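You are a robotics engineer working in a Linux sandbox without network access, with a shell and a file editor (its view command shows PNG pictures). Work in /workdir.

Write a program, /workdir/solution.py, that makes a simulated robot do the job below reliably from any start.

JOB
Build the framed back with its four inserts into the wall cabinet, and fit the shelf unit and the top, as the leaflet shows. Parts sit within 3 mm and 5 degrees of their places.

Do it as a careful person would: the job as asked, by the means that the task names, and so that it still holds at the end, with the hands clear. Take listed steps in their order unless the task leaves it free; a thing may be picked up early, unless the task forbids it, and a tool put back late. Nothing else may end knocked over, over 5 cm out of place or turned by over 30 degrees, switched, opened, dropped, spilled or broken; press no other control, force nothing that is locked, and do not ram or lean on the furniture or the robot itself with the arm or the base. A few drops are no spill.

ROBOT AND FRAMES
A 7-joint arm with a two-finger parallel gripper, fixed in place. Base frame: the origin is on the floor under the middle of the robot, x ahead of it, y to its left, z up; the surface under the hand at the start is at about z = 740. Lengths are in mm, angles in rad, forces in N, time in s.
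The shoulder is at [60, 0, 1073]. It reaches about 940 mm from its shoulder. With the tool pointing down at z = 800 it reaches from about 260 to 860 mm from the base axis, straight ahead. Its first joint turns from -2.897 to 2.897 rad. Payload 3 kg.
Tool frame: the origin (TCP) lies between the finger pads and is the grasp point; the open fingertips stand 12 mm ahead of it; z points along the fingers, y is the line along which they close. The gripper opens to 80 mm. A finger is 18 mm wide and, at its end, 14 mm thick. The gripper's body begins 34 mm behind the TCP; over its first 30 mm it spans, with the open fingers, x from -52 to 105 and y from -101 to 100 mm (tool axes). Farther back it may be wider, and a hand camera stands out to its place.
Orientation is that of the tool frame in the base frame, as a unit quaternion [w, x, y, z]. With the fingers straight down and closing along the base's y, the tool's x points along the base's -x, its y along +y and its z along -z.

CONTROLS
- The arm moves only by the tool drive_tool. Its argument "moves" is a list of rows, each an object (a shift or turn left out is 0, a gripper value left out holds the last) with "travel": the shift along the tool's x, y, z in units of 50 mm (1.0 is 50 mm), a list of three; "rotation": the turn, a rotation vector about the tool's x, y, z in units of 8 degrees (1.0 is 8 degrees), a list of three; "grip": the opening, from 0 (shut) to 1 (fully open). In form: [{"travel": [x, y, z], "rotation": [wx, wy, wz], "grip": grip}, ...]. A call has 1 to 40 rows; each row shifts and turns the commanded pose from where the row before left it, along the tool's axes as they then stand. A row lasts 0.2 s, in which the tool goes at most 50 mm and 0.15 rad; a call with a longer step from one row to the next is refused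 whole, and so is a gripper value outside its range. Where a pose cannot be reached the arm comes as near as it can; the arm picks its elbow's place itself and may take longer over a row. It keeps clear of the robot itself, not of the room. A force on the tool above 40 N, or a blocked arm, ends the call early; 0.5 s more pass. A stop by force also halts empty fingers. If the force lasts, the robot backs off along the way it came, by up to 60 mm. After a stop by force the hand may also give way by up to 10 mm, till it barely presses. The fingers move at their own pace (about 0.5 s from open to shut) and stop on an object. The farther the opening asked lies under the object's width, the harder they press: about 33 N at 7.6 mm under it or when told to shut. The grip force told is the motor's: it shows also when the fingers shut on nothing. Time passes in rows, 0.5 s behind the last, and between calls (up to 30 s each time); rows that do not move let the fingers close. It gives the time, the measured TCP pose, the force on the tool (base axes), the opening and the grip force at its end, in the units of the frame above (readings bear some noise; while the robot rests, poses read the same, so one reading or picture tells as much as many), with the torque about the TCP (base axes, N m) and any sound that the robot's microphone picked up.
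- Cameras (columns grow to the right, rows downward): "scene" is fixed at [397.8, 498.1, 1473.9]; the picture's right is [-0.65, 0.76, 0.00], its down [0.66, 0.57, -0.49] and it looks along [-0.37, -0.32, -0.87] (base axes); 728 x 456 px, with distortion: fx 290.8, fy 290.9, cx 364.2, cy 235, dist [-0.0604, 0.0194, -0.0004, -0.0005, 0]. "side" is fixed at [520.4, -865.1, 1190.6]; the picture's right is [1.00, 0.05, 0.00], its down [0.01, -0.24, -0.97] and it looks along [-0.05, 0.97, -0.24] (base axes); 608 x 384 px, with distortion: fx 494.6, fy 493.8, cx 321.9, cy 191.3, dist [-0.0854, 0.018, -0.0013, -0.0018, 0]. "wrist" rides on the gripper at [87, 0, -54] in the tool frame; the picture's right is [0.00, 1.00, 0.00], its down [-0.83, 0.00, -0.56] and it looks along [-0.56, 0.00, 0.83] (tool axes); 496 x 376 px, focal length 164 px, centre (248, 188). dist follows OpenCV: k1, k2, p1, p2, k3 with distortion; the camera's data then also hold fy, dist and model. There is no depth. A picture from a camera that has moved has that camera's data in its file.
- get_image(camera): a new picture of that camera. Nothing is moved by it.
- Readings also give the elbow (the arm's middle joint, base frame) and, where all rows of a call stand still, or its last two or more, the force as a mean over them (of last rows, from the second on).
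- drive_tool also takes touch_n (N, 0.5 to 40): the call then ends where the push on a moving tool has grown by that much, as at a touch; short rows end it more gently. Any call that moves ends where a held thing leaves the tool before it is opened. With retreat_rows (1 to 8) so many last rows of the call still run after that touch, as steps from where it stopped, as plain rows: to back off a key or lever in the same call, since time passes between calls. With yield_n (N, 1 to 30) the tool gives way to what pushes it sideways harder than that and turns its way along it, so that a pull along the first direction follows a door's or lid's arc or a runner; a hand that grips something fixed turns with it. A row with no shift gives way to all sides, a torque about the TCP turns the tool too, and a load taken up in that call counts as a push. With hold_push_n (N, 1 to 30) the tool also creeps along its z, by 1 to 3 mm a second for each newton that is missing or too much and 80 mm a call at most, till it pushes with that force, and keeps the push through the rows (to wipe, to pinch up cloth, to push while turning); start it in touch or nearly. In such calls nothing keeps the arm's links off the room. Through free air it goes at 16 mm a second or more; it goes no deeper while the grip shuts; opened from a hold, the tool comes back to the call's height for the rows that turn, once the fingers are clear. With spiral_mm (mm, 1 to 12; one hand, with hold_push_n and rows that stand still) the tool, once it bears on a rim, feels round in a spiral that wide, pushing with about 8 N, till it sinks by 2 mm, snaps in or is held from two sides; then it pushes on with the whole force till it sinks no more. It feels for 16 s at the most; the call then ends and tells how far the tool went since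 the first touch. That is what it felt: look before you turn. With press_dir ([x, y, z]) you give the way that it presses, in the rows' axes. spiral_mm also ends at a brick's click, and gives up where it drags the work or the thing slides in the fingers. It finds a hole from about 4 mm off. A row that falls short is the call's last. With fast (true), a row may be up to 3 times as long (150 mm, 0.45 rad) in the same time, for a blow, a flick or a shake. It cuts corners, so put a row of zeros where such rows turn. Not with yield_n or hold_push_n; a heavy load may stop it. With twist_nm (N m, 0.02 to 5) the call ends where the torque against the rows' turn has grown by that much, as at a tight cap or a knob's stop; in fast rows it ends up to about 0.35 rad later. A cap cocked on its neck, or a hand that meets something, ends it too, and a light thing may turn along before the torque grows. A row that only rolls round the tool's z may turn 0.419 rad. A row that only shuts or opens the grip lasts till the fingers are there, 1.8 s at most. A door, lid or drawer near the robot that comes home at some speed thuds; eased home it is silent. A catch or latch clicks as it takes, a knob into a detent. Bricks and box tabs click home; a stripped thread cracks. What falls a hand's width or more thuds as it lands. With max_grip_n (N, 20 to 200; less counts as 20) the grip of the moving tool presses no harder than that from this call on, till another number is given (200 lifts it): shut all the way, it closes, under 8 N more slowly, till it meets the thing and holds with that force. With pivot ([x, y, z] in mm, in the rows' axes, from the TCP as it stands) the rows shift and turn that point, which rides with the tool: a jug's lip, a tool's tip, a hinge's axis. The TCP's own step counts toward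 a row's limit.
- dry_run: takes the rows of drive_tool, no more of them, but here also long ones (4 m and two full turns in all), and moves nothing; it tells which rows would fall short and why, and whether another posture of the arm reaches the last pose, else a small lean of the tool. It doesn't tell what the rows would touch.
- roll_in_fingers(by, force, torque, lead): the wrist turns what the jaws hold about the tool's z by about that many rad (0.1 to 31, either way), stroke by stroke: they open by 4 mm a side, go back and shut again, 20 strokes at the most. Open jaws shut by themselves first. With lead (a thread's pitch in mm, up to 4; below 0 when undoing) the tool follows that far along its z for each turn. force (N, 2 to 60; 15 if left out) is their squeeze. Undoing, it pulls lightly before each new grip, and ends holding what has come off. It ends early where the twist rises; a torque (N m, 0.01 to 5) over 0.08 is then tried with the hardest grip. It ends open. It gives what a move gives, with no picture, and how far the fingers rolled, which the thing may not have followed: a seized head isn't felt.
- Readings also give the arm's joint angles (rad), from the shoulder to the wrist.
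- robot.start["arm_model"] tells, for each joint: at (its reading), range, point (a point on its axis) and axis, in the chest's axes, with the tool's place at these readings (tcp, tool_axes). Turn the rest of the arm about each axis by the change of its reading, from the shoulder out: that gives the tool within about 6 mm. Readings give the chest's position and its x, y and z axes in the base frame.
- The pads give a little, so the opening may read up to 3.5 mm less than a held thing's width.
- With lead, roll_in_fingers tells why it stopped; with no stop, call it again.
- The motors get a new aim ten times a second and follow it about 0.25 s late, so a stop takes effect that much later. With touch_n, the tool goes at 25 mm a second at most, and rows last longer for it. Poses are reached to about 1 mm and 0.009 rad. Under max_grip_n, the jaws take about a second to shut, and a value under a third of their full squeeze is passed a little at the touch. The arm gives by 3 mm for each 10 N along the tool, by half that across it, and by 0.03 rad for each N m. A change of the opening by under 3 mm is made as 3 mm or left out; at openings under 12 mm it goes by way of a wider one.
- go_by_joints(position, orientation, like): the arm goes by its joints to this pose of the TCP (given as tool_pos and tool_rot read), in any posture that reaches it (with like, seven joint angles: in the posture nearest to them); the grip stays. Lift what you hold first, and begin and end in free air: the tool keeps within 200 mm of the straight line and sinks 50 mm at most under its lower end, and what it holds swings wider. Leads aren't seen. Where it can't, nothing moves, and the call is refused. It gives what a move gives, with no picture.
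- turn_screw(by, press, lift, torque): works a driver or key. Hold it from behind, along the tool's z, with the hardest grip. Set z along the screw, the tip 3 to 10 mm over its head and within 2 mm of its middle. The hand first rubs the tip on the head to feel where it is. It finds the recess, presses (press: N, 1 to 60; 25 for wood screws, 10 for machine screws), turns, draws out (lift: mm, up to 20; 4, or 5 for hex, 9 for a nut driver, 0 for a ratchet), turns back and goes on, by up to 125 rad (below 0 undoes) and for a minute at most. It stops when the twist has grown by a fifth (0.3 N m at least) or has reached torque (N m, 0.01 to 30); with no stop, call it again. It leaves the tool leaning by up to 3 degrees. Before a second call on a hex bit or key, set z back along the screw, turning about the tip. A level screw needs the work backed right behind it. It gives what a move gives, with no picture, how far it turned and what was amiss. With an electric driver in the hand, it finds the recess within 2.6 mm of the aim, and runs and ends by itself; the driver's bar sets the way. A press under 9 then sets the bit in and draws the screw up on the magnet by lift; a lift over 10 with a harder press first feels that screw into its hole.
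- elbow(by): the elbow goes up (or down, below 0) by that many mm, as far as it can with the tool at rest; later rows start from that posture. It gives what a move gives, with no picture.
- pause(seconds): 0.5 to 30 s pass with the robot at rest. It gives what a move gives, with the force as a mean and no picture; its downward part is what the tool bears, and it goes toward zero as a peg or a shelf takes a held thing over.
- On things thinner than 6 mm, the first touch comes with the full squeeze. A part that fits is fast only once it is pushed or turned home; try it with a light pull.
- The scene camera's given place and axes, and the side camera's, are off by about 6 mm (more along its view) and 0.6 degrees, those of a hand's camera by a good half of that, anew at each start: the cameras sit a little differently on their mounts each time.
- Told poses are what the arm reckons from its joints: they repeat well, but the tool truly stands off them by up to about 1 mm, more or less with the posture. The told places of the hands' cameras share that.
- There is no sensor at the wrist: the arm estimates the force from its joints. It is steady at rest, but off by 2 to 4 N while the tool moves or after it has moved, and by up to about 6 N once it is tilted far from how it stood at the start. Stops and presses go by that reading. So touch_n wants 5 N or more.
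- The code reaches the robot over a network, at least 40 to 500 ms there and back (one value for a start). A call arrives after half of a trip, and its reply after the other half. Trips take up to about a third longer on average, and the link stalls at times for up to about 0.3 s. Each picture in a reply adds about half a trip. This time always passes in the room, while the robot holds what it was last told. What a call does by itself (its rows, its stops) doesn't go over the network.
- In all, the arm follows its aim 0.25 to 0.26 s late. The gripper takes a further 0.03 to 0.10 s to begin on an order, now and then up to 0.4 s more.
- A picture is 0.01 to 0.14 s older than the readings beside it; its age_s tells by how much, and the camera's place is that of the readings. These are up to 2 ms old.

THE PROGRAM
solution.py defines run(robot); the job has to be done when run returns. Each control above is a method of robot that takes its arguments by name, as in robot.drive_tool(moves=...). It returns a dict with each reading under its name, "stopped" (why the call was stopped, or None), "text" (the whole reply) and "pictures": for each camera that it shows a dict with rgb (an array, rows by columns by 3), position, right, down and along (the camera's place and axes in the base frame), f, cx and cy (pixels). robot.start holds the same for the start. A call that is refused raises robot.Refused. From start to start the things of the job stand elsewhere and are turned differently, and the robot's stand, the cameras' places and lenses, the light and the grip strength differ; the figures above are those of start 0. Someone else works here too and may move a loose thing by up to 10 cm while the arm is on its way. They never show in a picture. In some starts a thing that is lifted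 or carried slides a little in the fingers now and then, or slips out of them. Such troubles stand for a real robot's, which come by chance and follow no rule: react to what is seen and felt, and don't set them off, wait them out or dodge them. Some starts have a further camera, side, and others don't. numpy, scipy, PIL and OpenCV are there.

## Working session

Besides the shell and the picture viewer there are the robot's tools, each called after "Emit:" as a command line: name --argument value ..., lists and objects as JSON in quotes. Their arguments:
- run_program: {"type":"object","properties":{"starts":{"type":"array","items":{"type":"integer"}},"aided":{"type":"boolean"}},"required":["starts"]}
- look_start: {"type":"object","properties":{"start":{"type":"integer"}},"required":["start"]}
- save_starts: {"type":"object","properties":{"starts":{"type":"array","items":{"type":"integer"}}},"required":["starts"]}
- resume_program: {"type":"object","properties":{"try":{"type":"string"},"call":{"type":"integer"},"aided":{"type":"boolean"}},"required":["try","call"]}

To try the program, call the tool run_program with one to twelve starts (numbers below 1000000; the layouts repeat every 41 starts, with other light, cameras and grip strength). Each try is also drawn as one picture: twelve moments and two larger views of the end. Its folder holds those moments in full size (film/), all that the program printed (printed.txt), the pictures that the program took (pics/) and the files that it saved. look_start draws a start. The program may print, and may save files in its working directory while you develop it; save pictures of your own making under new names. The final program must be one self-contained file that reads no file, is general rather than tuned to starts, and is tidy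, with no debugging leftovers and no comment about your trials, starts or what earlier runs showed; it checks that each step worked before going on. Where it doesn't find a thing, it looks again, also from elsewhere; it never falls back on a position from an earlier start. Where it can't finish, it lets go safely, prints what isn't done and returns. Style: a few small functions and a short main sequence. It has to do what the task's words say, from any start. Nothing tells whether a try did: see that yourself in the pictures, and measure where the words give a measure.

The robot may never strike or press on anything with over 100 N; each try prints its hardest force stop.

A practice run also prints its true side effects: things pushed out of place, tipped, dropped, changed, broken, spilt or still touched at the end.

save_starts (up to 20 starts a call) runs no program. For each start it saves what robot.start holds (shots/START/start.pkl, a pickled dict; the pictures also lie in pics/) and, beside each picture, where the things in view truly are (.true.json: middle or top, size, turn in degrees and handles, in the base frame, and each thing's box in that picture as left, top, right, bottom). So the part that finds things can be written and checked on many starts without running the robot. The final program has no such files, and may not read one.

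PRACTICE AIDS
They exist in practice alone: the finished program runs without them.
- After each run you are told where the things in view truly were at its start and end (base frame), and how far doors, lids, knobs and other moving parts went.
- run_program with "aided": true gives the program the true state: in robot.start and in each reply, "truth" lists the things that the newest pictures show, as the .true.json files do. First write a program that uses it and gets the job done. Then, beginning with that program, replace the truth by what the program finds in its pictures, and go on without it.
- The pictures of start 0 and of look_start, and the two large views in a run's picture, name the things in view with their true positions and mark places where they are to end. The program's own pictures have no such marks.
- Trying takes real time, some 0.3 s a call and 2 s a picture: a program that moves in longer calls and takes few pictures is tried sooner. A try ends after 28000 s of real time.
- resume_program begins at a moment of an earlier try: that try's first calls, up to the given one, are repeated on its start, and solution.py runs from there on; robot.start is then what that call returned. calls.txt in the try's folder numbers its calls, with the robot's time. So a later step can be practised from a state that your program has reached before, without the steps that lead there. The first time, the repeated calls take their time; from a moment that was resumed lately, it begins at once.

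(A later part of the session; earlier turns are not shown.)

View /workdir/tmp/a.png

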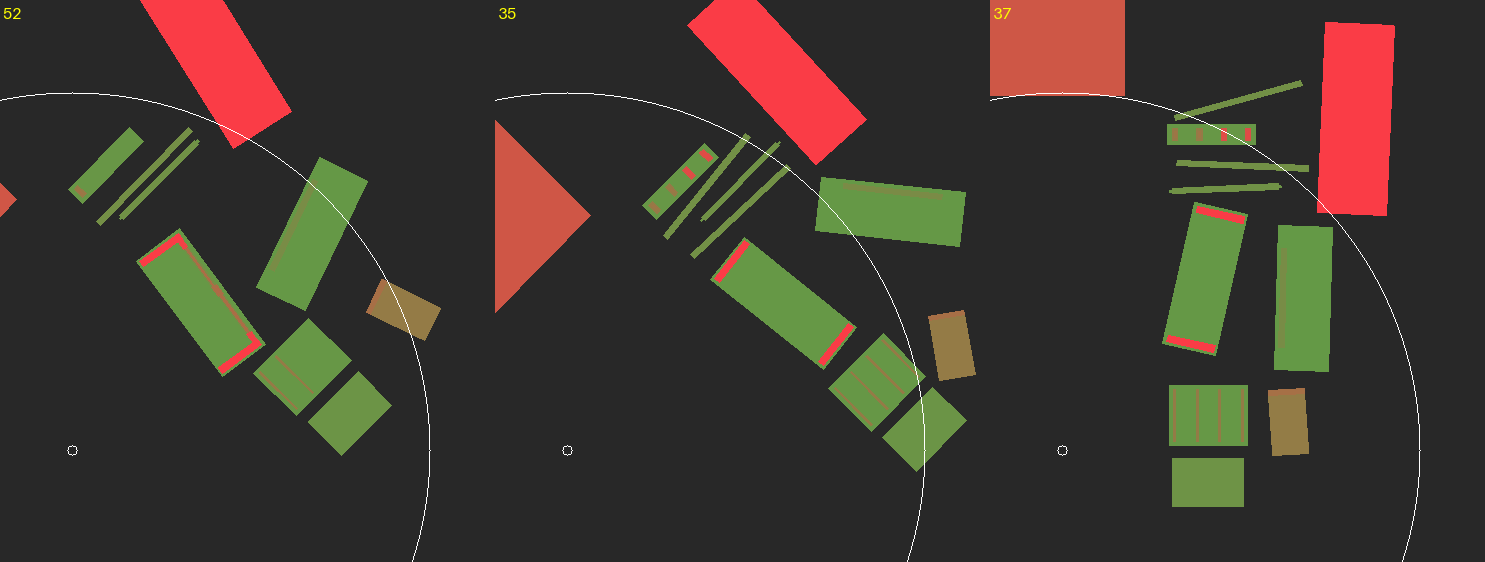

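```bash
cd /workdir; cat dev/use.sh dev/build.sh; wc -l src/*.py; cat src/a_geometry.py src/b_vision.py
```

```text
#!/bin/sh
# use.sh 'RESUME=...' 'STOP=3' ... : writes the dev solution.py
cd /workdir/dev; ./build.sh; cp wrapper.py ../solution.py; for a in "$@"; do echo "$a" >> ../solution.py; done
#!/bin/sh
cat /workdir/src/[a-z]_*.py > /workdir/dev/sol.py
  194 src/a_geometry.py
  238 src/b_vision.py
  154 src/c_arm.py
  140 src/d_survey.py
  211 src/e_planning.py
  149 src/f_handling.py
  266 src/g_placing.py
   45 src/h_main.py
 1397 total
"""Assemble the wall cabinet: framed back with four inserts, shelf unit and top.

Every part is found and measured in the wrist camera's pictures by fitting the edges of a box model.
Lengths are in mm, angles in degrees (joints in rad).
"""
import collections
import contextlib
import functools
import itertools

import cv2
import numpy as np
from numpy.linalg import inv, norm
from scipy.optimize import least_squares
from scipy.spatial import cKDTree
from scipy.spatial.transform import Rotation

BENCH = 740.0


class Trouble(Exception):
    """A step did not work."""


class Unreachable(Trouble):
    """The robot refuses a posture."""


class Dropped(Trouble):
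    """The load has left the fingers."""


# ---------------------------------------------------------------- geometry

def pose(x=0, y=0, z=0, rx=0, ry=0, rz=0):
    """Transform from a shift and a rotation vector."""
    T = np.eye(4)
    T[:3, :3] = cv2.Rodrigues(np.radians([float(rx), ry, rz]))[0]
    T[:3, 3] = x, y, z
    return T


def offset(A, B):
    """Shift and rotation vector that lead from A to B, in A's axes."""
    T = inv(A) @ B
    return np.r_[T[:3, 3], Rotation.from_matrix(T[:3, :3]).as_rotvec(degrees=True)]


def raised(place, height):
    return pose(z=height) @ place


def apply(T, points):
    return np.asarray(points) @ T[:3, :3].T + T[:3, 3]


LIES = pose(), pose(rx=180), pose(ry=90), pose(ry=-90), pose(rx=90), pose(rx=-90)     # upright, overturned, on end, flat


def lie(place):
    """The number of the way to lie that a pose is nearest to; 0 is upright."""
    return int(np.argmax([turn[2, :3] @ place[2, :3] for turn in LIES]))


def resting(shape, turn):
    """The pose of a shape that is turned so and rests on the level z = 0, with its middle over the origin."""
    corners = apply(turn, [shape.low, shape.high])
    return pose(*-corners.mean(0)[:2], -corners[:, 2].min()) @ turn


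def distance(points, boxes):
    """Distance of each point from the nearest box, negative inside."""
    out = np.maximum(boxes[:, :, 0] - points[..., None, :], points[..., None, :] - boxes[:, :, 1])
    return (norm(np.maximum(out, 0), axis=-1) + np.minimum(out.max(-1), 0)).min(-1)


def carve(box, hole):
    """The boxes that remain of a box when a hole is cut out."""
    if (np.minimum(box[:, 1], hole[:, 1]) <= np.maximum(box[:, 0], hole[:, 0])).any():
        return [box]
    pieces, rest = [], box.copy()
    for axis, end in itertools.product((2, 1, 0), (0, 1)):
        if rest[axis, 0] < hole[axis, end] < rest[axis, 1]:
            pieces.append(rest.copy())
            pieces[-1][axis, 1 - end] = rest[axis, end] = hole[axis, end]
    return pieces


class Shape:
    """Boxes (x0, x1, y0, y1, z0, z1) less holes, with sample points on the outer edges; round pins have none."""

    def __init__(self, add, cut=(), pins=(), step=2.0):
        self.hull = self.boxes = np.sort(np.reshape(add, (-1, 3, 2)).astype(float))
        for hole in np.sort(np.reshape(cut, (-1, 3, 2))):
            self.boxes = np.array([piece for box in self.boxes for piece in carve(box, hole)])
        self.low, self.high = self.hull[:, :, 0].min(0), self.hull[:, :, 1].max(0)
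        self.middle, self.radius = (self.low + self.high) / 2, norm(self.high - self.low) / 2
        found = []
        for axis in range(3):
            ticks = [np.unique(self.boxes[:, k]) for k in range(3)]
            ticks[axis] = np.concatenate([np.linspace(a, b, 2 * int(np.ceil((b - a) / step)) + 1)[1::2]
                                          for a, b in zip(ticks[axis], ticks[axis][1:])])
            order = np.roll(range(3), 2 - axis)
            lines = np.stack(np.meshgrid(*ticks, indexing="ij"), -1).transpose(*order, 3).reshape(-1, len(ticks[axis]), 3)
            quadrants = np.insert([[1, 1], [1, -1], [-1, 1], [-1, -1]], axis, 0, axis=1)
            for line in lines:
                solid = distance(line[:, None] + 0.01 * quadrants, self.boxes) < 0
                on = solid.sum(1) == 1
                found.append(np.c_[line, -(solid @ quadrants), [[axis, len(found)]] * len(line)][on])
        found = np.concatenate(found)
        self.points, self.outward = found[:, :3], found[:, 3:6]
        self.axis, self.edge = found[:, 6:].astype(int).T
        self.boxes = np.r_[self.boxes, np.sort(np.reshape(pins, (-1, 3, 2)))]


def mirrored(*boxes):
    return [b for x0, x1, *rest in boxes for b in ((x0, x1, *rest), (-x1, -x0, *rest))]


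CARCASS = Shape([(-160, 160, -60, 60, 0, 14)] + mirrored((140, 154, -52.6, 54, 14, 205)),
                [(-146.6, 146.6, -52.6, -39.4, 7, 205), (-5.8, 5.8, -34.7, 47, 10, 14), (128.2, 140, -34.7, 47, 10, 14)],
                mirrored((144, 150, -21, -15, 205, 213), (144, 150, 29, 35, 205, 213)))
BOTTOM_RAIL = Shape([(-146, 146, -6, 6, 0, 30)], [(-140.6, 140.6, -2.6, 2.6, 24, 30), (-7.5, 7.5, -2.6, 2.6, 19, 24)])
TOP_RAIL = Shape([(-146, 146, -6, 6, 0, 30)], [(-140.6, 140.6, -2.6, 2.6, 0, 6)])
MID_RAIL = Shape([(-117.5, 117.5, -6, 6, 0, 28), (-123.5, 123.5, -2, 2, 6, 22)],
                 [(-117.5, 117.5, -2.6, 2.6, 0, 6), (-117.5, 117.5, -2.6, 2.6, 22, 28), (-7.5, 7.5, -2.6, 2.6, 17, 22)])
STILE = Shape([(-14, 14, -6, 6, 11, 155), (-6, 8, -2, 2, 0, 166)], [(-14, -7, -2.6, 2.6, 11, 155)])
MUNTIN = Shape([(-13, 13, -6, 6, 11, 69), (-7, 7, -2, 2, 0, 80)], mirrored((7, 13, -2.6, 2.6, 11, 69)))
INSERT = Shape([(-57.5, 57.5, -2, 2, 0, 69)])
SHELF = Shape([(-72, -62, -40, 40, 0, 96), (62, 72, -40, 40, 0, 72), (-62, 62, -40, 40, 66, 72), (-62, 62, -40, 40, 33, 39)])
TOP = Shape([(-160, 160, -60, 60, 0, 12), (-110, 110, -52, -40, 12, 38)])
POST_RACK = Shape([(-22, 22, -97, 97, 0, 16)],
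                  [(x - 7.6, x + 7.6, y - 2.6, y + 2.6, 5, 16) for x, y in ((0, -81), (0, -27), (-1, 27), (1, 81))])
INSERT_RACK = Shape([(-66.7, 66.7, -86.2, 86.2, 0, 15)], [(-58.1, 58.1, y - 2.6, y + 2.6, 3, 15) for y in (-75, -25, 25, 75)])
SCRAP = Shape([(-57.5, 57.5, -34.5, 34.5, 0, 4)])
LEAFLET = Shape([(-211, 211, 0, 3, 0, 300)], step=15)
# As seen from the post rack, which is screwed to the bench: the scrap tray, the chest of drawers and the bench's outline.
FURNITURE = Shape([(720, 826, -88, 70, 0, 24), (-570, -88, -900, -194, 0, 144)], step=15)
BENCH_AREA = (-260, -145), (820, 540)
NAMES = {CARCASS: "carcass", BOTTOM_RAIL: "bottom rail", TOP_RAIL: "top rail", MID_RAIL: "middle rail", STILE: "stile",
         MUNTIN: "muntin", INSERT: "insert", SHELF: "shelf unit", TOP: "top", POST_RACK: "post rack",
         INSERT_RACK: "insert rack", SCRAP: "split insert", LEAFLET: "leaflet", FURNITURE: "furniture"}
RAILS = BOTTOM_RAIL, MID_RAIL, TOP_RAIL
POSTS = STILE, MUNTIN
FLAT = *POSTS, INSERT
SYMMETRIC = *RAILS, MUNTIN, INSERT, INSERT_RACK, SCRAP      # the same when turned round
REVERSIBLE = *FLAT, MID_RAIL                                # the same when overturned


@functools.cache
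def hand(opening):
    """The gripper with its camera, in the tool frame."""
    h = opening / 2
    fingers = [(-w, w, side * h, side * (h + t), z0, z1) for side in (1, -1)
               for w, t, z0, z1 in ((9, 15, -6, 12), (10.5, 21, -20, -6), (10.5, 27, -34, -20))]
    return Shape(fingers + [(-22, 22, -102, 102, -50, -34), (-32, 32, -102, 102, -100, -50), (-53, -25, -25, 25, -98, -45),
                            (70, 112, -16, 16, -82, -42), (30, 80, -6, 6, -105, -60)], step=6)


class Thing:
    """A shape with a place in the room or, if it has a carrier (a rack, the carcass, the arm), on that."""

    def __init__(self, shape, place=None, carrier=None):
        self.shape, self.place, self.carrier = shape, place, carrier

    @property
    def pose(self):
        return self.carrier.pose @ self.place if self.carrier else self.place

    @pose.setter
    def pose(self, value):
        self.place = inv(self.carrier.pose) @ value if self.carrier else value

    @property
    def middle(self):
        return apply(self.pose, self.shape.middle)

    @property
    def name(self):
        return NAMES.get(self.shape)


def without(part, scene):
    return [thing for thing in scene if thing is not part]


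def first(shape, scene):
    return next((thing for thing in scene if thing.shape is shape), None)


def riders(carrier, scene):
    return [thing for thing in scene if thing.carrier is carrier]


# ---------------------------------------------------------------- vision

MOUNT = pose(86.6, 0, -54) @ pose(ry=-34.21) @ pose(rz=90)
FREE_ROWS = 298                     # the gripper's body hides the rows below
RESTING = (3, 3, 0.7, 0.15, 0.15, 1.5)      # how far off a guess may be, for a thing that stands on the bench
TUMBLED = (4, 4, 3, 3, 3, 2)                # and for one that lies anyhow


class View:
    """A wrist picture, with the tool's pose and the camera's mount on it."""

    def __init__(self, picture, position, opening, mount):
        self.image = picture["rgb"].astype("f4")
        self.f, self.centre = picture["f"], np.array([picture["cx"], picture["cy"]]) - 0.5
        axes = Rotation.from_matrix(np.transpose([picture[k] for k in ("right", "down", "along")])).as_matrix()
        self.tool = pose(*position)
        self.tool[:3, :3] = axes @ MOUNT[:3, :3].T
        self.mount = mount
        self.free = np.zeros(self.image.shape[:2], "u1")
        self.free[5:FREE_ROWS, 5:-5] = 1
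        for finger in hand(round(opening)).hull[:6] + (-1.5, 1.5):
            corners = self.pixels(apply(inv(mount), list(itertools.product(*finger))))
            cv2.fillConvexPoly(self.free, cv2.convexHull(corners.astype("i4")), 0)

    @property
    def camera(self):
        return self.tool @ self.mount

    def pixels(self, points):
        return (self.centre + self.f * points[..., :2] / np.maximum(points[..., 2:], 1)).astype("f4")

    def frames(self, points):
        """Whether points, given in the camera's frame, fall within the picture and clear of the fingers."""
        u = self.pixels(points).clip(0, np.array(self.free.shape[::-1]) - 1).astype(int)
        return (points[..., 2] > 15) & (self.free[u[..., 1], u[..., 0]] > 0)

    def brightness(self, grid):
        """Log brightness at a grid of points, and a weight that tells how well each is seen."""
        points = apply(inv(self.camera), grid)
        level = cv2.remap(np.log(self.image[..., :2].mean(2) + 25), self.pixels(points), None, cv2.INTER_LINEAR)
        return level, self.frames(points) * 300 / (norm(points, axis=2) + 100)

    def unhidden(self, points, things):
        """Whether no thing stands between the camera and each point."""
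        free = np.ones(len(points), bool)
        for thing in things:
            back = inv(thing.pose)
            eye = apply(back, self.camera[:3, 3])
            times = (thing.shape.boxes - eye[:, None]) / (apply(back, points[free]) - eye + 1e-9)[:, None, :, None]
            enter, leave = times.min(3).max(2), times.max(3).min(2)
            free[free] = ~((enter < leave) & (enter < 1) & (leave > 0)).any(1)
        return free


class Edges:
    """The samples of a thing's edges that a view shows, and how they move in it as the thing moves in a frame."""

    def __init__(self, view, thing, scene, frame):
        shape, to_camera = thing.shape, inv(view.camera) @ thing.pose
        points = apply(to_camera, shape.points)
        stride = 1 + int(np.median(norm(points, axis=1)) / 170)
        i = np.flatnonzero(view.frames(points))[::stride]
        screens = [thing] + without(thing, scene)
        i = i[view.unhidden(apply(thing.pose, shape.points[i] + 0.03 * shape.outward[i]), screens)]
        self.view, self.edge, self.pixels, points = view, shape.edge[i], view.pixels(points[i]), points[i]
        along = view.pixels(points + to_camera[:3, :3].T[shape.axis[i]]) - self.pixels
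        length = norm(along, axis=1) + 1e-9
        self.normal = along[:, ::-1] * (1, -1) / length[:, None]
        self.worth = np.minimum(length * stride / 1.5, 1)
        a, b = cKDTree(self.pixels).query_pairs(3, output_type="ndarray").T
        crowded = abs(((self.pixels[a] - self.pixels[b]) * self.normal[a]).sum(1)) > 0.25
        self.worth[np.r_[a[crowded], b[crowded]]] *= 0.15
        depth, to_frame = points[:, 2:], inv(frame) @ view.camera
        slope = view.f / depth * np.c_[self.normal, -(self.normal * points[:, :2] / depth).sum(1)]
        outward = shape.outward[i] @ thing.pose[:3, :3].T
        self.darker = np.sign((slope @ view.camera[:2, :3].T * outward[:, :2]).sum(1)) * (abs(outward[:, 2]) > 0.5)
        slope = slope @ to_frame[:3, :3].T
        self.jacobian = np.c_[slope, np.radians(np.cross(apply(to_frame, points), slope))]

    def steps(self, reach):
        """Size and contrast of the picture's steps along each normal, every half pixel up to reach + 0.5.

        A level face is brighter than what lies beside it, so a step the other way counts for less.
        """
        across, profile = np.arange(-reach - 1, reach + 1.1, 0.5)[:, None] * self.normal[:, None], 0
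        for side in (-1.2, 0, 1.2):
            at = ((self.pixels + side * self.normal[:, ::-1] * (1, -1))[:, None] + across).astype("f4")
            profile = profile + cv2.remap(self.view.image, at[..., 0], at[..., 1], cv2.INTER_CUBIC) / 3
        change = profile[:, 2:] - profile[:, :-2]
        size = norm(change, axis=2)
        wrong_way = change.sum(2) * self.darker[:, None] > 0
        return size, size / (norm(profile[:, 1:-1], axis=2) + 50) * np.where(wrong_way, 0.35, 1)

    def errors(self, tolerance=0.4, reach=2):
        """How far along each normal the nearest clear step lies, its weight, and how far it confirms the sample."""
        size, contrast = self.steps(reach)
        at = np.arange(-reach, reach + 0.1, 0.5)
        contrast = contrast[:, 1:-1] * (size[:, 1:-1] >= size[:, :-2]) * (size[:, 1:-1] > size[:, 2:])
        row, k = np.arange(len(size)), (contrast * np.exp(-2 * (at / reach) ** 2)).argmax(1)
        before, peak, after = size[row, k], size[row, k + 1], size[row, k + 2]
        error = at[k] + (0.25 * (before - after) / np.minimum(before - 2 * peak + after, -1e-6)).clip(-0.5, 0.5)
        distinct = (contrast[row, k] / 0.08 - 0.25).clip(0, 1)
        variance = 0.25 ** 2 + 0.1 ** 2 * np.bincount(self.edge, self.worth * distinct)[self.edge]
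        weight = self.worth * distinct ** 2 / variance / (1 + (error / tolerance) ** 2) ** 2
        return error, weight, self.worth * distinct / (1 + (error / 0.7) ** 4)


def in_sight(thing, view, scene):
    """Whether a view should show a good part of a thing's edges."""
    return Edges(view, thing, scene, np.eye(4)).worth.sum() > 60


def vote(sets, sigma):
    """The shift, of about sigma at most, that lays the most edge samples on steps in the pictures."""
    jacobian, worth = np.concatenate([e.jacobian for e in sets]), np.concatenate([e.worth for e in sets])
    reach = int(min(24, 2.5 * norm(jacobian * sigma, axis=1).max())) + 1
    table = np.concatenate([e.steps(reach)[1] for e in sets])
    table = worth[:, None] * table / (table + 0.15)
    table[:, (0, -1)] = 0
    rows, dice = np.arange(len(table))[::1 + len(table) // 500], np.random.default_rng(0)
    best = np.zeros((1, 6))
    for spread, count in ((1, 3000), (0.3, 30), (0.1, 30), (0.04, 20)):
        tries = np.r_[best, np.repeat(best, count, 0) + spread * dice.normal(size=(len(best) * count, 6))]
        cells = (2 * (tries * sigma) @ jacobian[rows].T + 2 * reach + 1.5).astype(int).clip(0, table.shape[1] - 1)
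        merit = table[rows, cells].sum(1) * (1 - 0.004 * np.square(tries).sum(1))
        best = tries[np.argsort(-merit)[:30]]
    return best[0] * sigma


def fit(thing, views, scene, sigma=RESTING, frame=None, carried=()):
    """Move a thing's model onto its edges in the views; sigma tells how far off it may be along the frame's axes.

    The edges of things that it carries may help. Returns the share of the visible edges that the pictures confirm.
    """
    start, shift, score, prior = thing.pose, np.zeros(6), 0, np.diag(1 / np.square(sigma))
    frame = pose(*thing.middle) if frame is None else frame
    for turn in range(5):
        sets = [e for view in views for t in (thing, *carried) if len((e := Edges(view, t, scene, frame)).edge)]
        if not sets:
            return 0
        if turn == 0:
            shift = vote(sets, np.array(sigma))
        else:
            jacobian = np.concatenate([e.jacobian for e in sets])
            error, weight, confirmed = np.hstack([e.errors(1.6 / turn) for e in sets])
            shift += np.linalg.solve(prior + jacobian.T * weight @ jacobian, jacobian.T @ (weight * error) - prior @ shift)
            score = confirmed.sum() / (3 + sum(e.worth.sum() for e in sets))
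        thing.pose = frame @ pose(*shift) @ inv(frame) @ start
    return score


def slipped(load, views, scene, slide, pivot):
    """Place in the hand of a flat part that may have slid down or pivoted, by at most so much.

    It is seen edge-on, so only its cross edges tell; the upper ones decide, as no background can mimic them.
    """
    shape, view, pads = load.shape, views[-1], pose(*inv(load.place)[:3, 3])
    i = (shape.axis == 1) & (abs(shape.points[:, 1]) < 5.2) & (shape.points[:, 0] * load.place[0, 0] > -20)
    i[i] = view.unhidden(apply(load.pose, shape.points[i] + 0.03 * shape.outward[i]), [load])
    slips = np.array(list(itertools.product(np.arange(-slide, 0.8, 0.25), np.arange(-pivot, pivot + 0.1, 0.2))))
    places = load.place @ pads @ np.array([pose(z=z, ry=turn) for z, turn in slips]) @ inv(pads)
    points = shape.points[i] @ places[:, :3, :3].transpose(0, 2, 1) + places[:, None, :3, 3]
    u, evidence = view.pixels(apply(inv(view.mount), points)), 1
    for image in (cv2.blur(np.log(v.image + 20), (3, 1)) for v in views):
        fine = cv2.filter2D(image, -1, np.array([-1, -1, -1, 5, 6, 0, -6, -5, 1, 1, 1])[:, None] / 12)
        step = norm(cv2.remap(fine, u, None, cv2.INTER_CUBIC), axis=2)
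        evidence = np.minimum(evidence, step / (step + 0.15))
    clear = view.unhidden(apply(view.tool, points).reshape(-1, 3) - (0, 0, 4), scene).reshape(points.shape[:2])
    evidence = np.where(clear & (u[..., 1] < FREE_ROWS + 8), evidence, 0.25)
    upper = shape.points[i, 2] > shape.middle[2]
    top, bottom = evidence[:, upper].mean(1), evidence[:, ~upper].mean(1)
    merit = top + bottom / 2 - abs(slips) @ (0.003, 0.008)
    best, still = merit.argmax(), (abs(slips) <= (0.5, 0.3)).all(1)
    gain = top[best] - top[still].max()
    print("   slip", slips[best], "%.2f %.2f %+.2f" % (top[best], bottom[best], gain))
    return places[best] if gain > 0.12 else load.place


def brightness_slopes(views, corner, size, cell, height):
    """Which way it grows brighter on a level plane: as the views agree, and by the darkest that any of them shows."""
    def slope(level, scale):
        level = cv2.GaussianBlur(level, (0, 0), 0.7)
        both = np.array([cv2.Sobel(level, -1, 1, 0), cv2.Sobel(level, -1, 0, 1)])
        return both / (norm(both, axis=0) + scale)

    x, y = np.meshgrid(np.arange(size) * cell, np.arange(size) * cell)
    grid = np.dstack([x + corner[0], y + corner[1], np.full(x.shape, height)])
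    total, count, darkest = 0, 0.3, np.float32(6)
    for view in views:
        level, weight = view.brightness(grid)
        total, count = total + weight * slope(level, 0.3), count + weight
        darkest = np.where(weight > 0, np.minimum(darkest, level), darkest)
    return (total / count + slope(darkest, 1) * (count > 0.9)) / 2


def outline(shape, rest):
    """Points on the rims of the faces that look up as the shape lies, and their directions into these faces."""
    faces = shape.outward[:, :, None] * rest[:3, :3].T
    upper = faces[np.arange(len(faces)), faces[:, :, 2].argmax(1)]
    sideways = faces.sum(1) - upper
    beside = shape.points + 0.1 * sideways @ rest[:3, :3]
    above = shape.points[:, None] + np.outer(np.arange(2, 80, 4), rest[2, :3])
    keep = np.flatnonzero((upper[:, 2] > 0.4) & (distance(beside, shape.hull) > 0.05)
                          & (distance(above, shape.hull).min(1) > 0))
    edges = [keep[shape.edge[keep] == edge] for edge in np.unique(shape.edge[keep])]
    keep = np.concatenate([e[np.linspace(0, len(e) - 1, int(1.5 * len(e) ** 0.5) + 1).astype(int)] for e in edges])
    return apply(rest, shape.points[keep]), -sideways[keep, :2] / norm(sideways[keep, :2], axis=1, keepdims=True)


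def candidates(shape, rest, views, centre, radius):
    """Likely poses of a shape that lies as in rest, but shifted and turned: where its outline fits the views."""
    rest = pose(*-apply(rest, shape.middle)[:2]) @ rest
    points, inward = outline(shape, rest)
    cell = 5.0 if shape.radius > 220 else 3.0
    margin, size = int(shape.radius / cell) + 2, int(2 * radius / cell) + 1
    corner = np.asarray(centre[:2]) - radius
    heights, level = np.unique(points[:, 2].round(), return_inverse=True)
    slopes = [brightness_slopes(views, corner - margin * cell, size + 2 * margin, cell, h) for h in heights]
    best, best_yaw = np.zeros((2, size, size), "i2")
    for yaw in range(0, 360, 2):
        turn = pose(rz=yaw)[:2, :2].T
        spots = (points[:, :2] @ turn / cell).round().astype(int) + margin
        maps, total = {}, np.zeros_like(best)
        for (x, y), k, way in zip(spots, level, inward @ turn):
            key = (k, *way.round(2))
            if key not in maps:
                maps[key] = (100 * np.tensordot(way, slopes[k], 1)).astype("i2")
            total += maps[key][y:y + size, x:x + size]
        best_yaw[total > best] = yaw
        best = np.maximum(best, total)
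    for _ in range(7):
        _, peak, _, (x, y) = cv2.minMaxLoc(best)
        place = pose(*corner + cell * np.array([x, y]), rz=best_yaw[y, x])
        footprint = cv2.convexHull(((apply(place, points)[:, :2] - corner) / cell).round().astype("i4"))
        cv2.polylines(cv2.fillConvexPoly(best, footprint, 0), [footprint], True, 0, 3)
        yield peak / 100 / len(points), place @ rest
```

```bash
cd /workdir; cat src/c_arm.py src/d_survey.py
```

```text
# ---------------------------------------------------------------- arm

DOWN = pose(ry=180)                 # fingers down, camera looking along +x
SHOULDER = np.array([60.0, 0.0, 1073.0])
LINKS = [pose(rx=twist) @ pose(x=a, z=d) for a, d, twist in
         ((0, 0, 0), (0, 0, -90), (0, 316, 90), (82.5, 0, 90), (-82.5, 384, -90), (0, 0, 90), (88, 0, 90))]
FLANGE = pose(z=207, rz=135)
JOINT_SIGN = np.array([1, 1, 1, -1, 1, -1, 1])
JOINT_ZERO = np.array([0, 0, 0, 0, 0, np.pi, np.pi / 4])
JOINT_LOW = np.array([-2.85, -1.71, -2.85, 0.6, -2.85, -0.56, -3.63])
JOINT_HIGH = np.array([2.85, 1.71, 2.85, 3.02, 2.85, 3.11, 2.06])
ARM_BALLS = {3: [(0, 0, 0, 75), (-82, 95, 0, 62)],
             4: [(0, 0, -260, 62), (0, 0, -220, 62), (0, 50, -180, 52), (0, 75, -140, 42), (0, 85, -100, 42),
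                 (0, 85, -55, 45), (0, 70, 0, 62), (0, 0, 0, 55)],
             5: [(45, 0, 0, 55), (88, 35, 0, 48), (88, -15, 0, 48)],
             6: [(0, 0, 70, 46), (0, 0, 95, 46), (35, 35, 82, 35), (52, 52, 85, 28)]}


def link_poses(joints):
    """The frames of the seven links and, last, of the tool."""
    frames, T = [], pose(*SHOULDER)
    for link, angle in zip(LINKS, joints * JOINT_SIGN + JOINT_ZERO):
        c, s = np.cos(angle), np.sin(angle)
        T = T @ link @ np.array([[c, -s, 0, 0], [s, c, 0, 0], [0, 0, 1, 0], [0, 0, 0, 1]])
        frames.append(T)
    return np.array(frames + [T @ FLANGE])


def solve(tool, joints):
    """The joint angles nearest to the given ones that put the tool there, or None."""
    for _ in range(25):
        frames = link_poses(joints)
        at = frames[-1]
        error = np.r_[(tool - at)[:3, 3] / 300, cv2.Rodrigues(tool[:3, :3] @ at[:3, :3].T)[0].ravel()]
        if abs(error).max() < 2e-4:
            return joints
        axes = frames[:7, :3, 2] * JOINT_SIGN[:, None]
        J = np.c_[np.cross(axes, at[:3, 3] - frames[:7, :3, 3]) / 300, axes].T
        step = J.T @ np.linalg.solve(J @ J.T + 1e-4 * np.eye(6), error)
        joints = np.clip(joints + step * min(1, 0.5 / abs(step).max()), JOINT_LOW, JOINT_HIGH)
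    return None


def bearing(point):
    return np.degrees(np.arctan2(point[1] - SHOULDER[1], point[0] - SHOULDER[0]))


def postures(tool, swivels=(0, 0.6, -0.6, 1.2, -1.2)):
    """Joint angles for a tool pose: with the elbow up, then with it more and more to the side."""
    wrist = apply(tool, (0, 0, -207))
    span, shoulder = norm(wrist - SHOULDER), apply(inv(tool), SHOULDER)
    for swivel in swivels if np.hypot(shoulder[2] + 207, norm(shoulder[:2]) - 88) < 717 else ():
        lean = (span - 480) / 350
        seed = np.array([np.radians(bearing(wrist)) - swivel * (0.8 - 0.4 * lean), lean + 0.2 * abs(swivel), swivel,
                         2.4 - 1.4 * lean, 0, 1, 0])
        seed[6] = (np.radians(offset(link_poses(seed)[-1], tool)[5]) + 3.93) % (2 * np.pi) - 3.93
        joints = solve(tool, np.clip(seed, JOINT_LOW, JOINT_HIGH))
        if joints is not None:
            yield joints


def between(start, end, step, turn):
    """Poses along the straight way from start to end, at most step and turn apart."""
    way = offset(start, end)
    count = int(max(norm(way[:3]) / step, norm(way[3:]) / turn)) + 1
    return [start @ pose(*way * k / count) for k in range(1, count + 1)]


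def gap(a, b, limit=40):
    """Distance between two things, as far as it is under the limit."""
    least = limit
    for one, other in ((a, b), (b, a)):
        points = apply(inv(other.pose) @ one.pose, one.shape.points)
        near = ((points > other.shape.low - least) & (points < other.shape.high + least)).all(1)
        least = distance(points[near], other.shape.boxes).min(initial=least)
    return least


def hand_room(tool, opening, scene, load=None):
    """How near the hand and its load come to the bench or a thing."""
    moving = [Thing(hand(round(opening)), tool)] + ([Thing(load.shape, tool @ load.place)] if load else [])
    least = min(40, *(apply(m.pose, m.shape.points)[:, 2].min() - BENCH for m in moving))
    for mover, thing in itertools.product(moving, scene):
        if least > -5 and norm(mover.middle - thing.middle) < mover.shape.radius + thing.shape.radius + least:
            least = gap(mover, thing, least)
    return least


def arm_room(joints, scene):
    """How near the arm's links come to the bench or a thing."""
    frames = link_poses(joints)
    centres = np.concatenate([apply(frames[k], np.array(balls)[:, :3]) for k, balls in ARM_BALLS.items()])
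    radii = np.concatenate(list(ARM_BALLS.values()))[:, 3]
    distances = [centres[:, 2] - BENCH] + [distance(apply(inv(t.pose), centres), t.shape.hull) for t in scene]
    return (distances - radii).min()


class Arm:
    """The robot's controls in terms of poses: pose is where the tool is, aim where it was told to be."""

    def __init__(self, robot):
        self.robot, self.mount, self.lag = robot, MOUNT.copy(), np.zeros(3)
        self.load = self.home = None
        self.read(robot.start)
        self.aim = self.pose

    def read(self, reply):
        self.joints, self.opening = np.array(reply["joint angles"]), reply["gripper_width"]
        self.pose = pose(*reply["tool_pos"])
        self.pose[:3, :3] = Rotation.from_quat(reply["tool_rot"], scalar_first=True).as_matrix()
        if self.load and self.opening < 1.5:
            self.aim = self.pose
            raise Dropped(f"the {self.load.name} slipped out of the fingers")
        return reply["stopped"]

    def look(self):
        self.read(self.robot.pause(seconds=0.5))
        picture = self.robot.get_image(camera="wrist")["pictures"]["wrist"]
        view = View(picture, self.pose[:3, 3], self.opening, self.mount)
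        self.pose = view.tool
        return view

    def grip(self, opening):
        self.read(self.robot.drive_tool(moves=[{"grip": opening / 80}]))

    def slide(self, *targets, step=40, **options):
        """Go straight from target to target; returns why the arm stopped early, if it did."""
        way = [self.aim]
        for target in targets:
            way += between(way[-1], target, step, min(6, 2 * step))
        rows = [{"travel": list(d[:3] / 50), "rotation": list(d[3:] / 8)} for d in map(offset, way, way[1:])]
        for k in range(0, len(rows), 40):
            if stopped := self.read(self.robot.drive_tool(moves=rows[k:k + 40], **options)):
                self.aim, self.lag = self.pose, np.zeros(3)
                return stopped
        self.aim = way[-1]
        return None

    def swing(self, joints):
        """Go to a posture by the joints, in shorter swings if the robot refuses a long one."""
        tool = link_poses(joints)[-1]
        turn = Rotation.from_matrix(tool[:3, :3]).as_quat(scalar_first=True)
        try:
            stopped = self.read(self.robot.go_by_joints(position=list(tool[:3, 3]), orientation=list(turn), like=list(joints)))
        except self.robot.Refused as refusal:
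            if abs(joints - self.joints).max() < 0.8:
                raise Unreachable(f"the arm cannot go there: {refusal}") from None
            self.swing((self.joints + joints) / 2)
            return self.swing(joints)
        self.aim = self.pose if stopped else tool
        if stopped:
            raise Trouble(f"the arm was stopped: {stopped}")


# ---------------------------------------------------------------- survey

def viewpoint(azimuth, radius, height, heading=0, pitch=0, roll=0):
    """Tool pose in polar coordinates about the shoulder; with heading 0 the camera looks outward."""
    return (pose(*SHOULDER[:2], BENCH + height, rz=np.clip(azimuth, -95, 95)) @ pose(x=radius, rz=heading)
            @ pose(ry=pitch) @ pose(rx=roll) @ DOWN)


def look_from(arm, tools):
    views = []
    for tool in tools:
        for joints in itertools.islice(postures(tool), 1):
            with contextlib.suppress(Unreachable):
                arm.swing(joints)
                views.append(arm.look())
    return views


def calibrate(arm, carcass, views):
    """Find how the camera sits on the hand, such that all views agree on where the carcass stands."""
    for sigma in ((5, 5, 4, 0.4, 0.4, 0.6), (1.5, 1.5, 1.5, 0.2, 0.2, 0.2), (0.5, 0.5, 0.5, 0.1, 0.1, 0.1)):
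        seen = []
        for view in views:
            twin = Thing(CARCASS, carcass.pose)
            if fit(twin, [view], [], sigma) > 0.45:
                edges = Edges(view, twin, [], twin.pose)
                seen.append((view.tool, inv(view.camera) @ twin.pose, edges.jacobian, *edges.errors()[:2]))
        if len(seen) < 4:
            raise Trouble("the carcass is not seen well enough")

        def disagreement(x):
            mount, place = MOUNT @ pose(*x[:6]), carcass.pose @ pose(*x[6:])
            misses = [np.sqrt(weight) * (jacobian @ offset(tool @ mount @ relative, place) - error)
                      for tool, relative, jacobian, error, weight in seen]
            return np.r_[*misses, x[:6] / (4, 4, 4, 0.4, 0.4, 0.4), (place[2, 3] - BENCH) / 2]

        x = least_squares(disagreement, np.zeros(12), loss="soft_l1", f_scale=0.4).x
        arm.mount[:], carcass.pose = MOUNT @ pose(*x[:6]), carcass.pose @ pose(*x[6:])


def grooves_agree(thing, views, scene):
    """Whether the narrow faces of a rail or stile are darker along their middles just where its model has grooves."""
    shape, total = thing.shape, 0
    length, across = (2, 0) if shape is STILE else (0, 2)
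    for rim, inward in ((shape.low, 1), (shape.high, -1)):
        grid = np.zeros((3, 41, 3)) + shape.middle
        grid[..., length] += np.linspace(-0.7, 0.7, 41) * (shape.high - shape.middle)[length]
        grid[..., 1], grid[..., across] = [[-4.3], [0], [4.3]], rim[across] - 0.05 * inward
        sign = 1 if distance(grid[1, 20], shape.boxes) > 1 else -1
        grid = apply(thing.pose, grid)
        for view in views:
            level, weight = view.brightness(grid)
            weight = weight.min(0) * view.unhidden(grid[0], [thing] + scene) * view.unhidden(grid[2], [thing] + scene)
            total += sign * weight ** 4 @ (level[0] / 2 + level[2] / 2 - level[1] - 0.045)
    return total > 0


def apart(thing, scene):
    """Whether a thing keeps out of all others."""
    return all(gap(thing, other, 0) > -2.5 and distance(apply(inv(other.pose), thing.middle), other.shape.hull) > 0
               for other in scene)


def locate(thing, guesses, views, scene, least=0.8):
    """Add a thing to the scene at the best of some guesses, each a likeness and a pose; returns whether any is good."""
    others, best = without(thing, scene), (least, None)
    for likeness, place in sorted(guesses, key=lambda guess: -guess[0]):
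        middle = pose(*apply(place, thing.shape.middle))
        for turn in (0,) if thing.shape in SYMMETRIC and not lie(place) else (0, 180):
            twin = Thing(thing.shape, middle @ pose(rz=turn) @ inv(middle) @ place)
            if likeness + 0.9 > best[0] and apart(twin, others):
                merit = likeness + fit(twin, views, others, RESTING if place[2, 2] > 0.9999 else TUMBLED)
                if thing.shape in (*RAILS, STILE) and not grooves_agree(twin, views, others):
                    merit -= 0.5
                print("   ", thing.name, lie(place), turn, round(likeness, 2), round(merit, 2))
                best = max(best, (merit, twin.pose), key=lambda b: b[0])
    if best[1] is not None:
        thing.place, thing.carrier = best[1], None
        scene[:] = scene if thing in scene else scene + [thing]
    return best[1] is not None


def filled(rack, contents):
    """A rack with its contents, as one shape."""
    return Shape([*rack.hull, *(apply(place, box.T).T.round(2) for shape, place in contents for box in shape.hull)])


CONTENTS = {POST_RACK: [(MUNTIN, pose(0, -81, 5)), (MUNTIN, pose(0, -27, 5)),
                        (STILE, pose(0, 27, 5, rz=180)), (STILE, pose(0, 81, 5))],
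            INSERT_RACK: [(INSERT, pose(0, y, 3)) for y in (-75, -25, 25, 75)]}


def find_things(views, scene):
    """Add the things that the views show and the scene lacks; returns the names of needed ones that are still missing."""
    centre = apply(pose(*scene[0].middle, rz=bearing(scene[0].middle)), (150, 0, 0))
    missing = []
    for shape in (LEAFLET, TOP, SHELF, INSERT_RACK, POST_RACK, *RAILS, SCRAP):
        if first(shape, scene):
            continue
        contents = CONTENTS.get(shape, ())
        thing = Thing(filled(shape, contents) if contents else shape)
        rest = pose(z=BENCH + 3, rx=-30) if shape is LEAFLET else pose(z=BENCH)
        if locate(thing, candidates(thing.shape, rest, views, centre, 560), views, scene, 1.1 if shape is SCRAP else 0.8):
            thing.shape = shape
            scene += [Thing(part, place, thing) for part, place in contents]
        elif shape is not SCRAP:
            missing.append(NAMES[shape])
    return missing


def find_carcass(arm, scene):
    """Find the carcass and calibrate the camera on it; returns the views taken."""
    azimuth, carcass, views = bearing(arm.pose[:3, 3]), Thing(CARCASS), []
    arm.slide(raised(arm.aim, max(0, BENCH + 390 - arm.pose[2, 3])))
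    for turns in ((-36, 0, 36), (-70, -18, 18, 70)):
        views += look_from(arm, [viewpoint(azimuth + a, 420, 390, -a / 2) for a in turns])
        if locate(carcass, candidates(CARCASS, pose(z=BENCH), views, viewpoint(azimuth, 480, 0)[:2, 3], 550), views, scene):
            break
    else:
        raise Trouble("the carcass is not found")
    azimuth, radius = bearing(carcass.middle), norm((carcass.middle - SHOULDER)[:2])
    views += look_from(arm, [viewpoint(azimuth, radius, 320, heading) for heading in (-90, 0, 90, 180)])
    views += look_from(arm, [viewpoint(azimuth + a, min(radius + 200, 640), 400, 180, 20, 0.7 * a) for a in (22, -22)])
    calibrate(arm, carcass, views)
    return views


def survey(arm, scene):
    """Fill the scene with all things on the bench; the carcass leads the list."""
    views = find_carcass(arm, scene)
    for turns in ((), (-30, 30), (15, -15)):
        azimuths = bearing(scene[0].middle) + np.array(turns)
        views += look_from(arm, [viewpoint(a, 600, 390, heading) for a in azimuths for heading in (-80, 0, 80)])
        missing = find_things(views, scene)
        if not missing:
            scene.append(Thing(FURNITURE, first(POST_RACK, scene).pose))
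            return
    raise Trouble("not found: " + ", ".join(missing))
```

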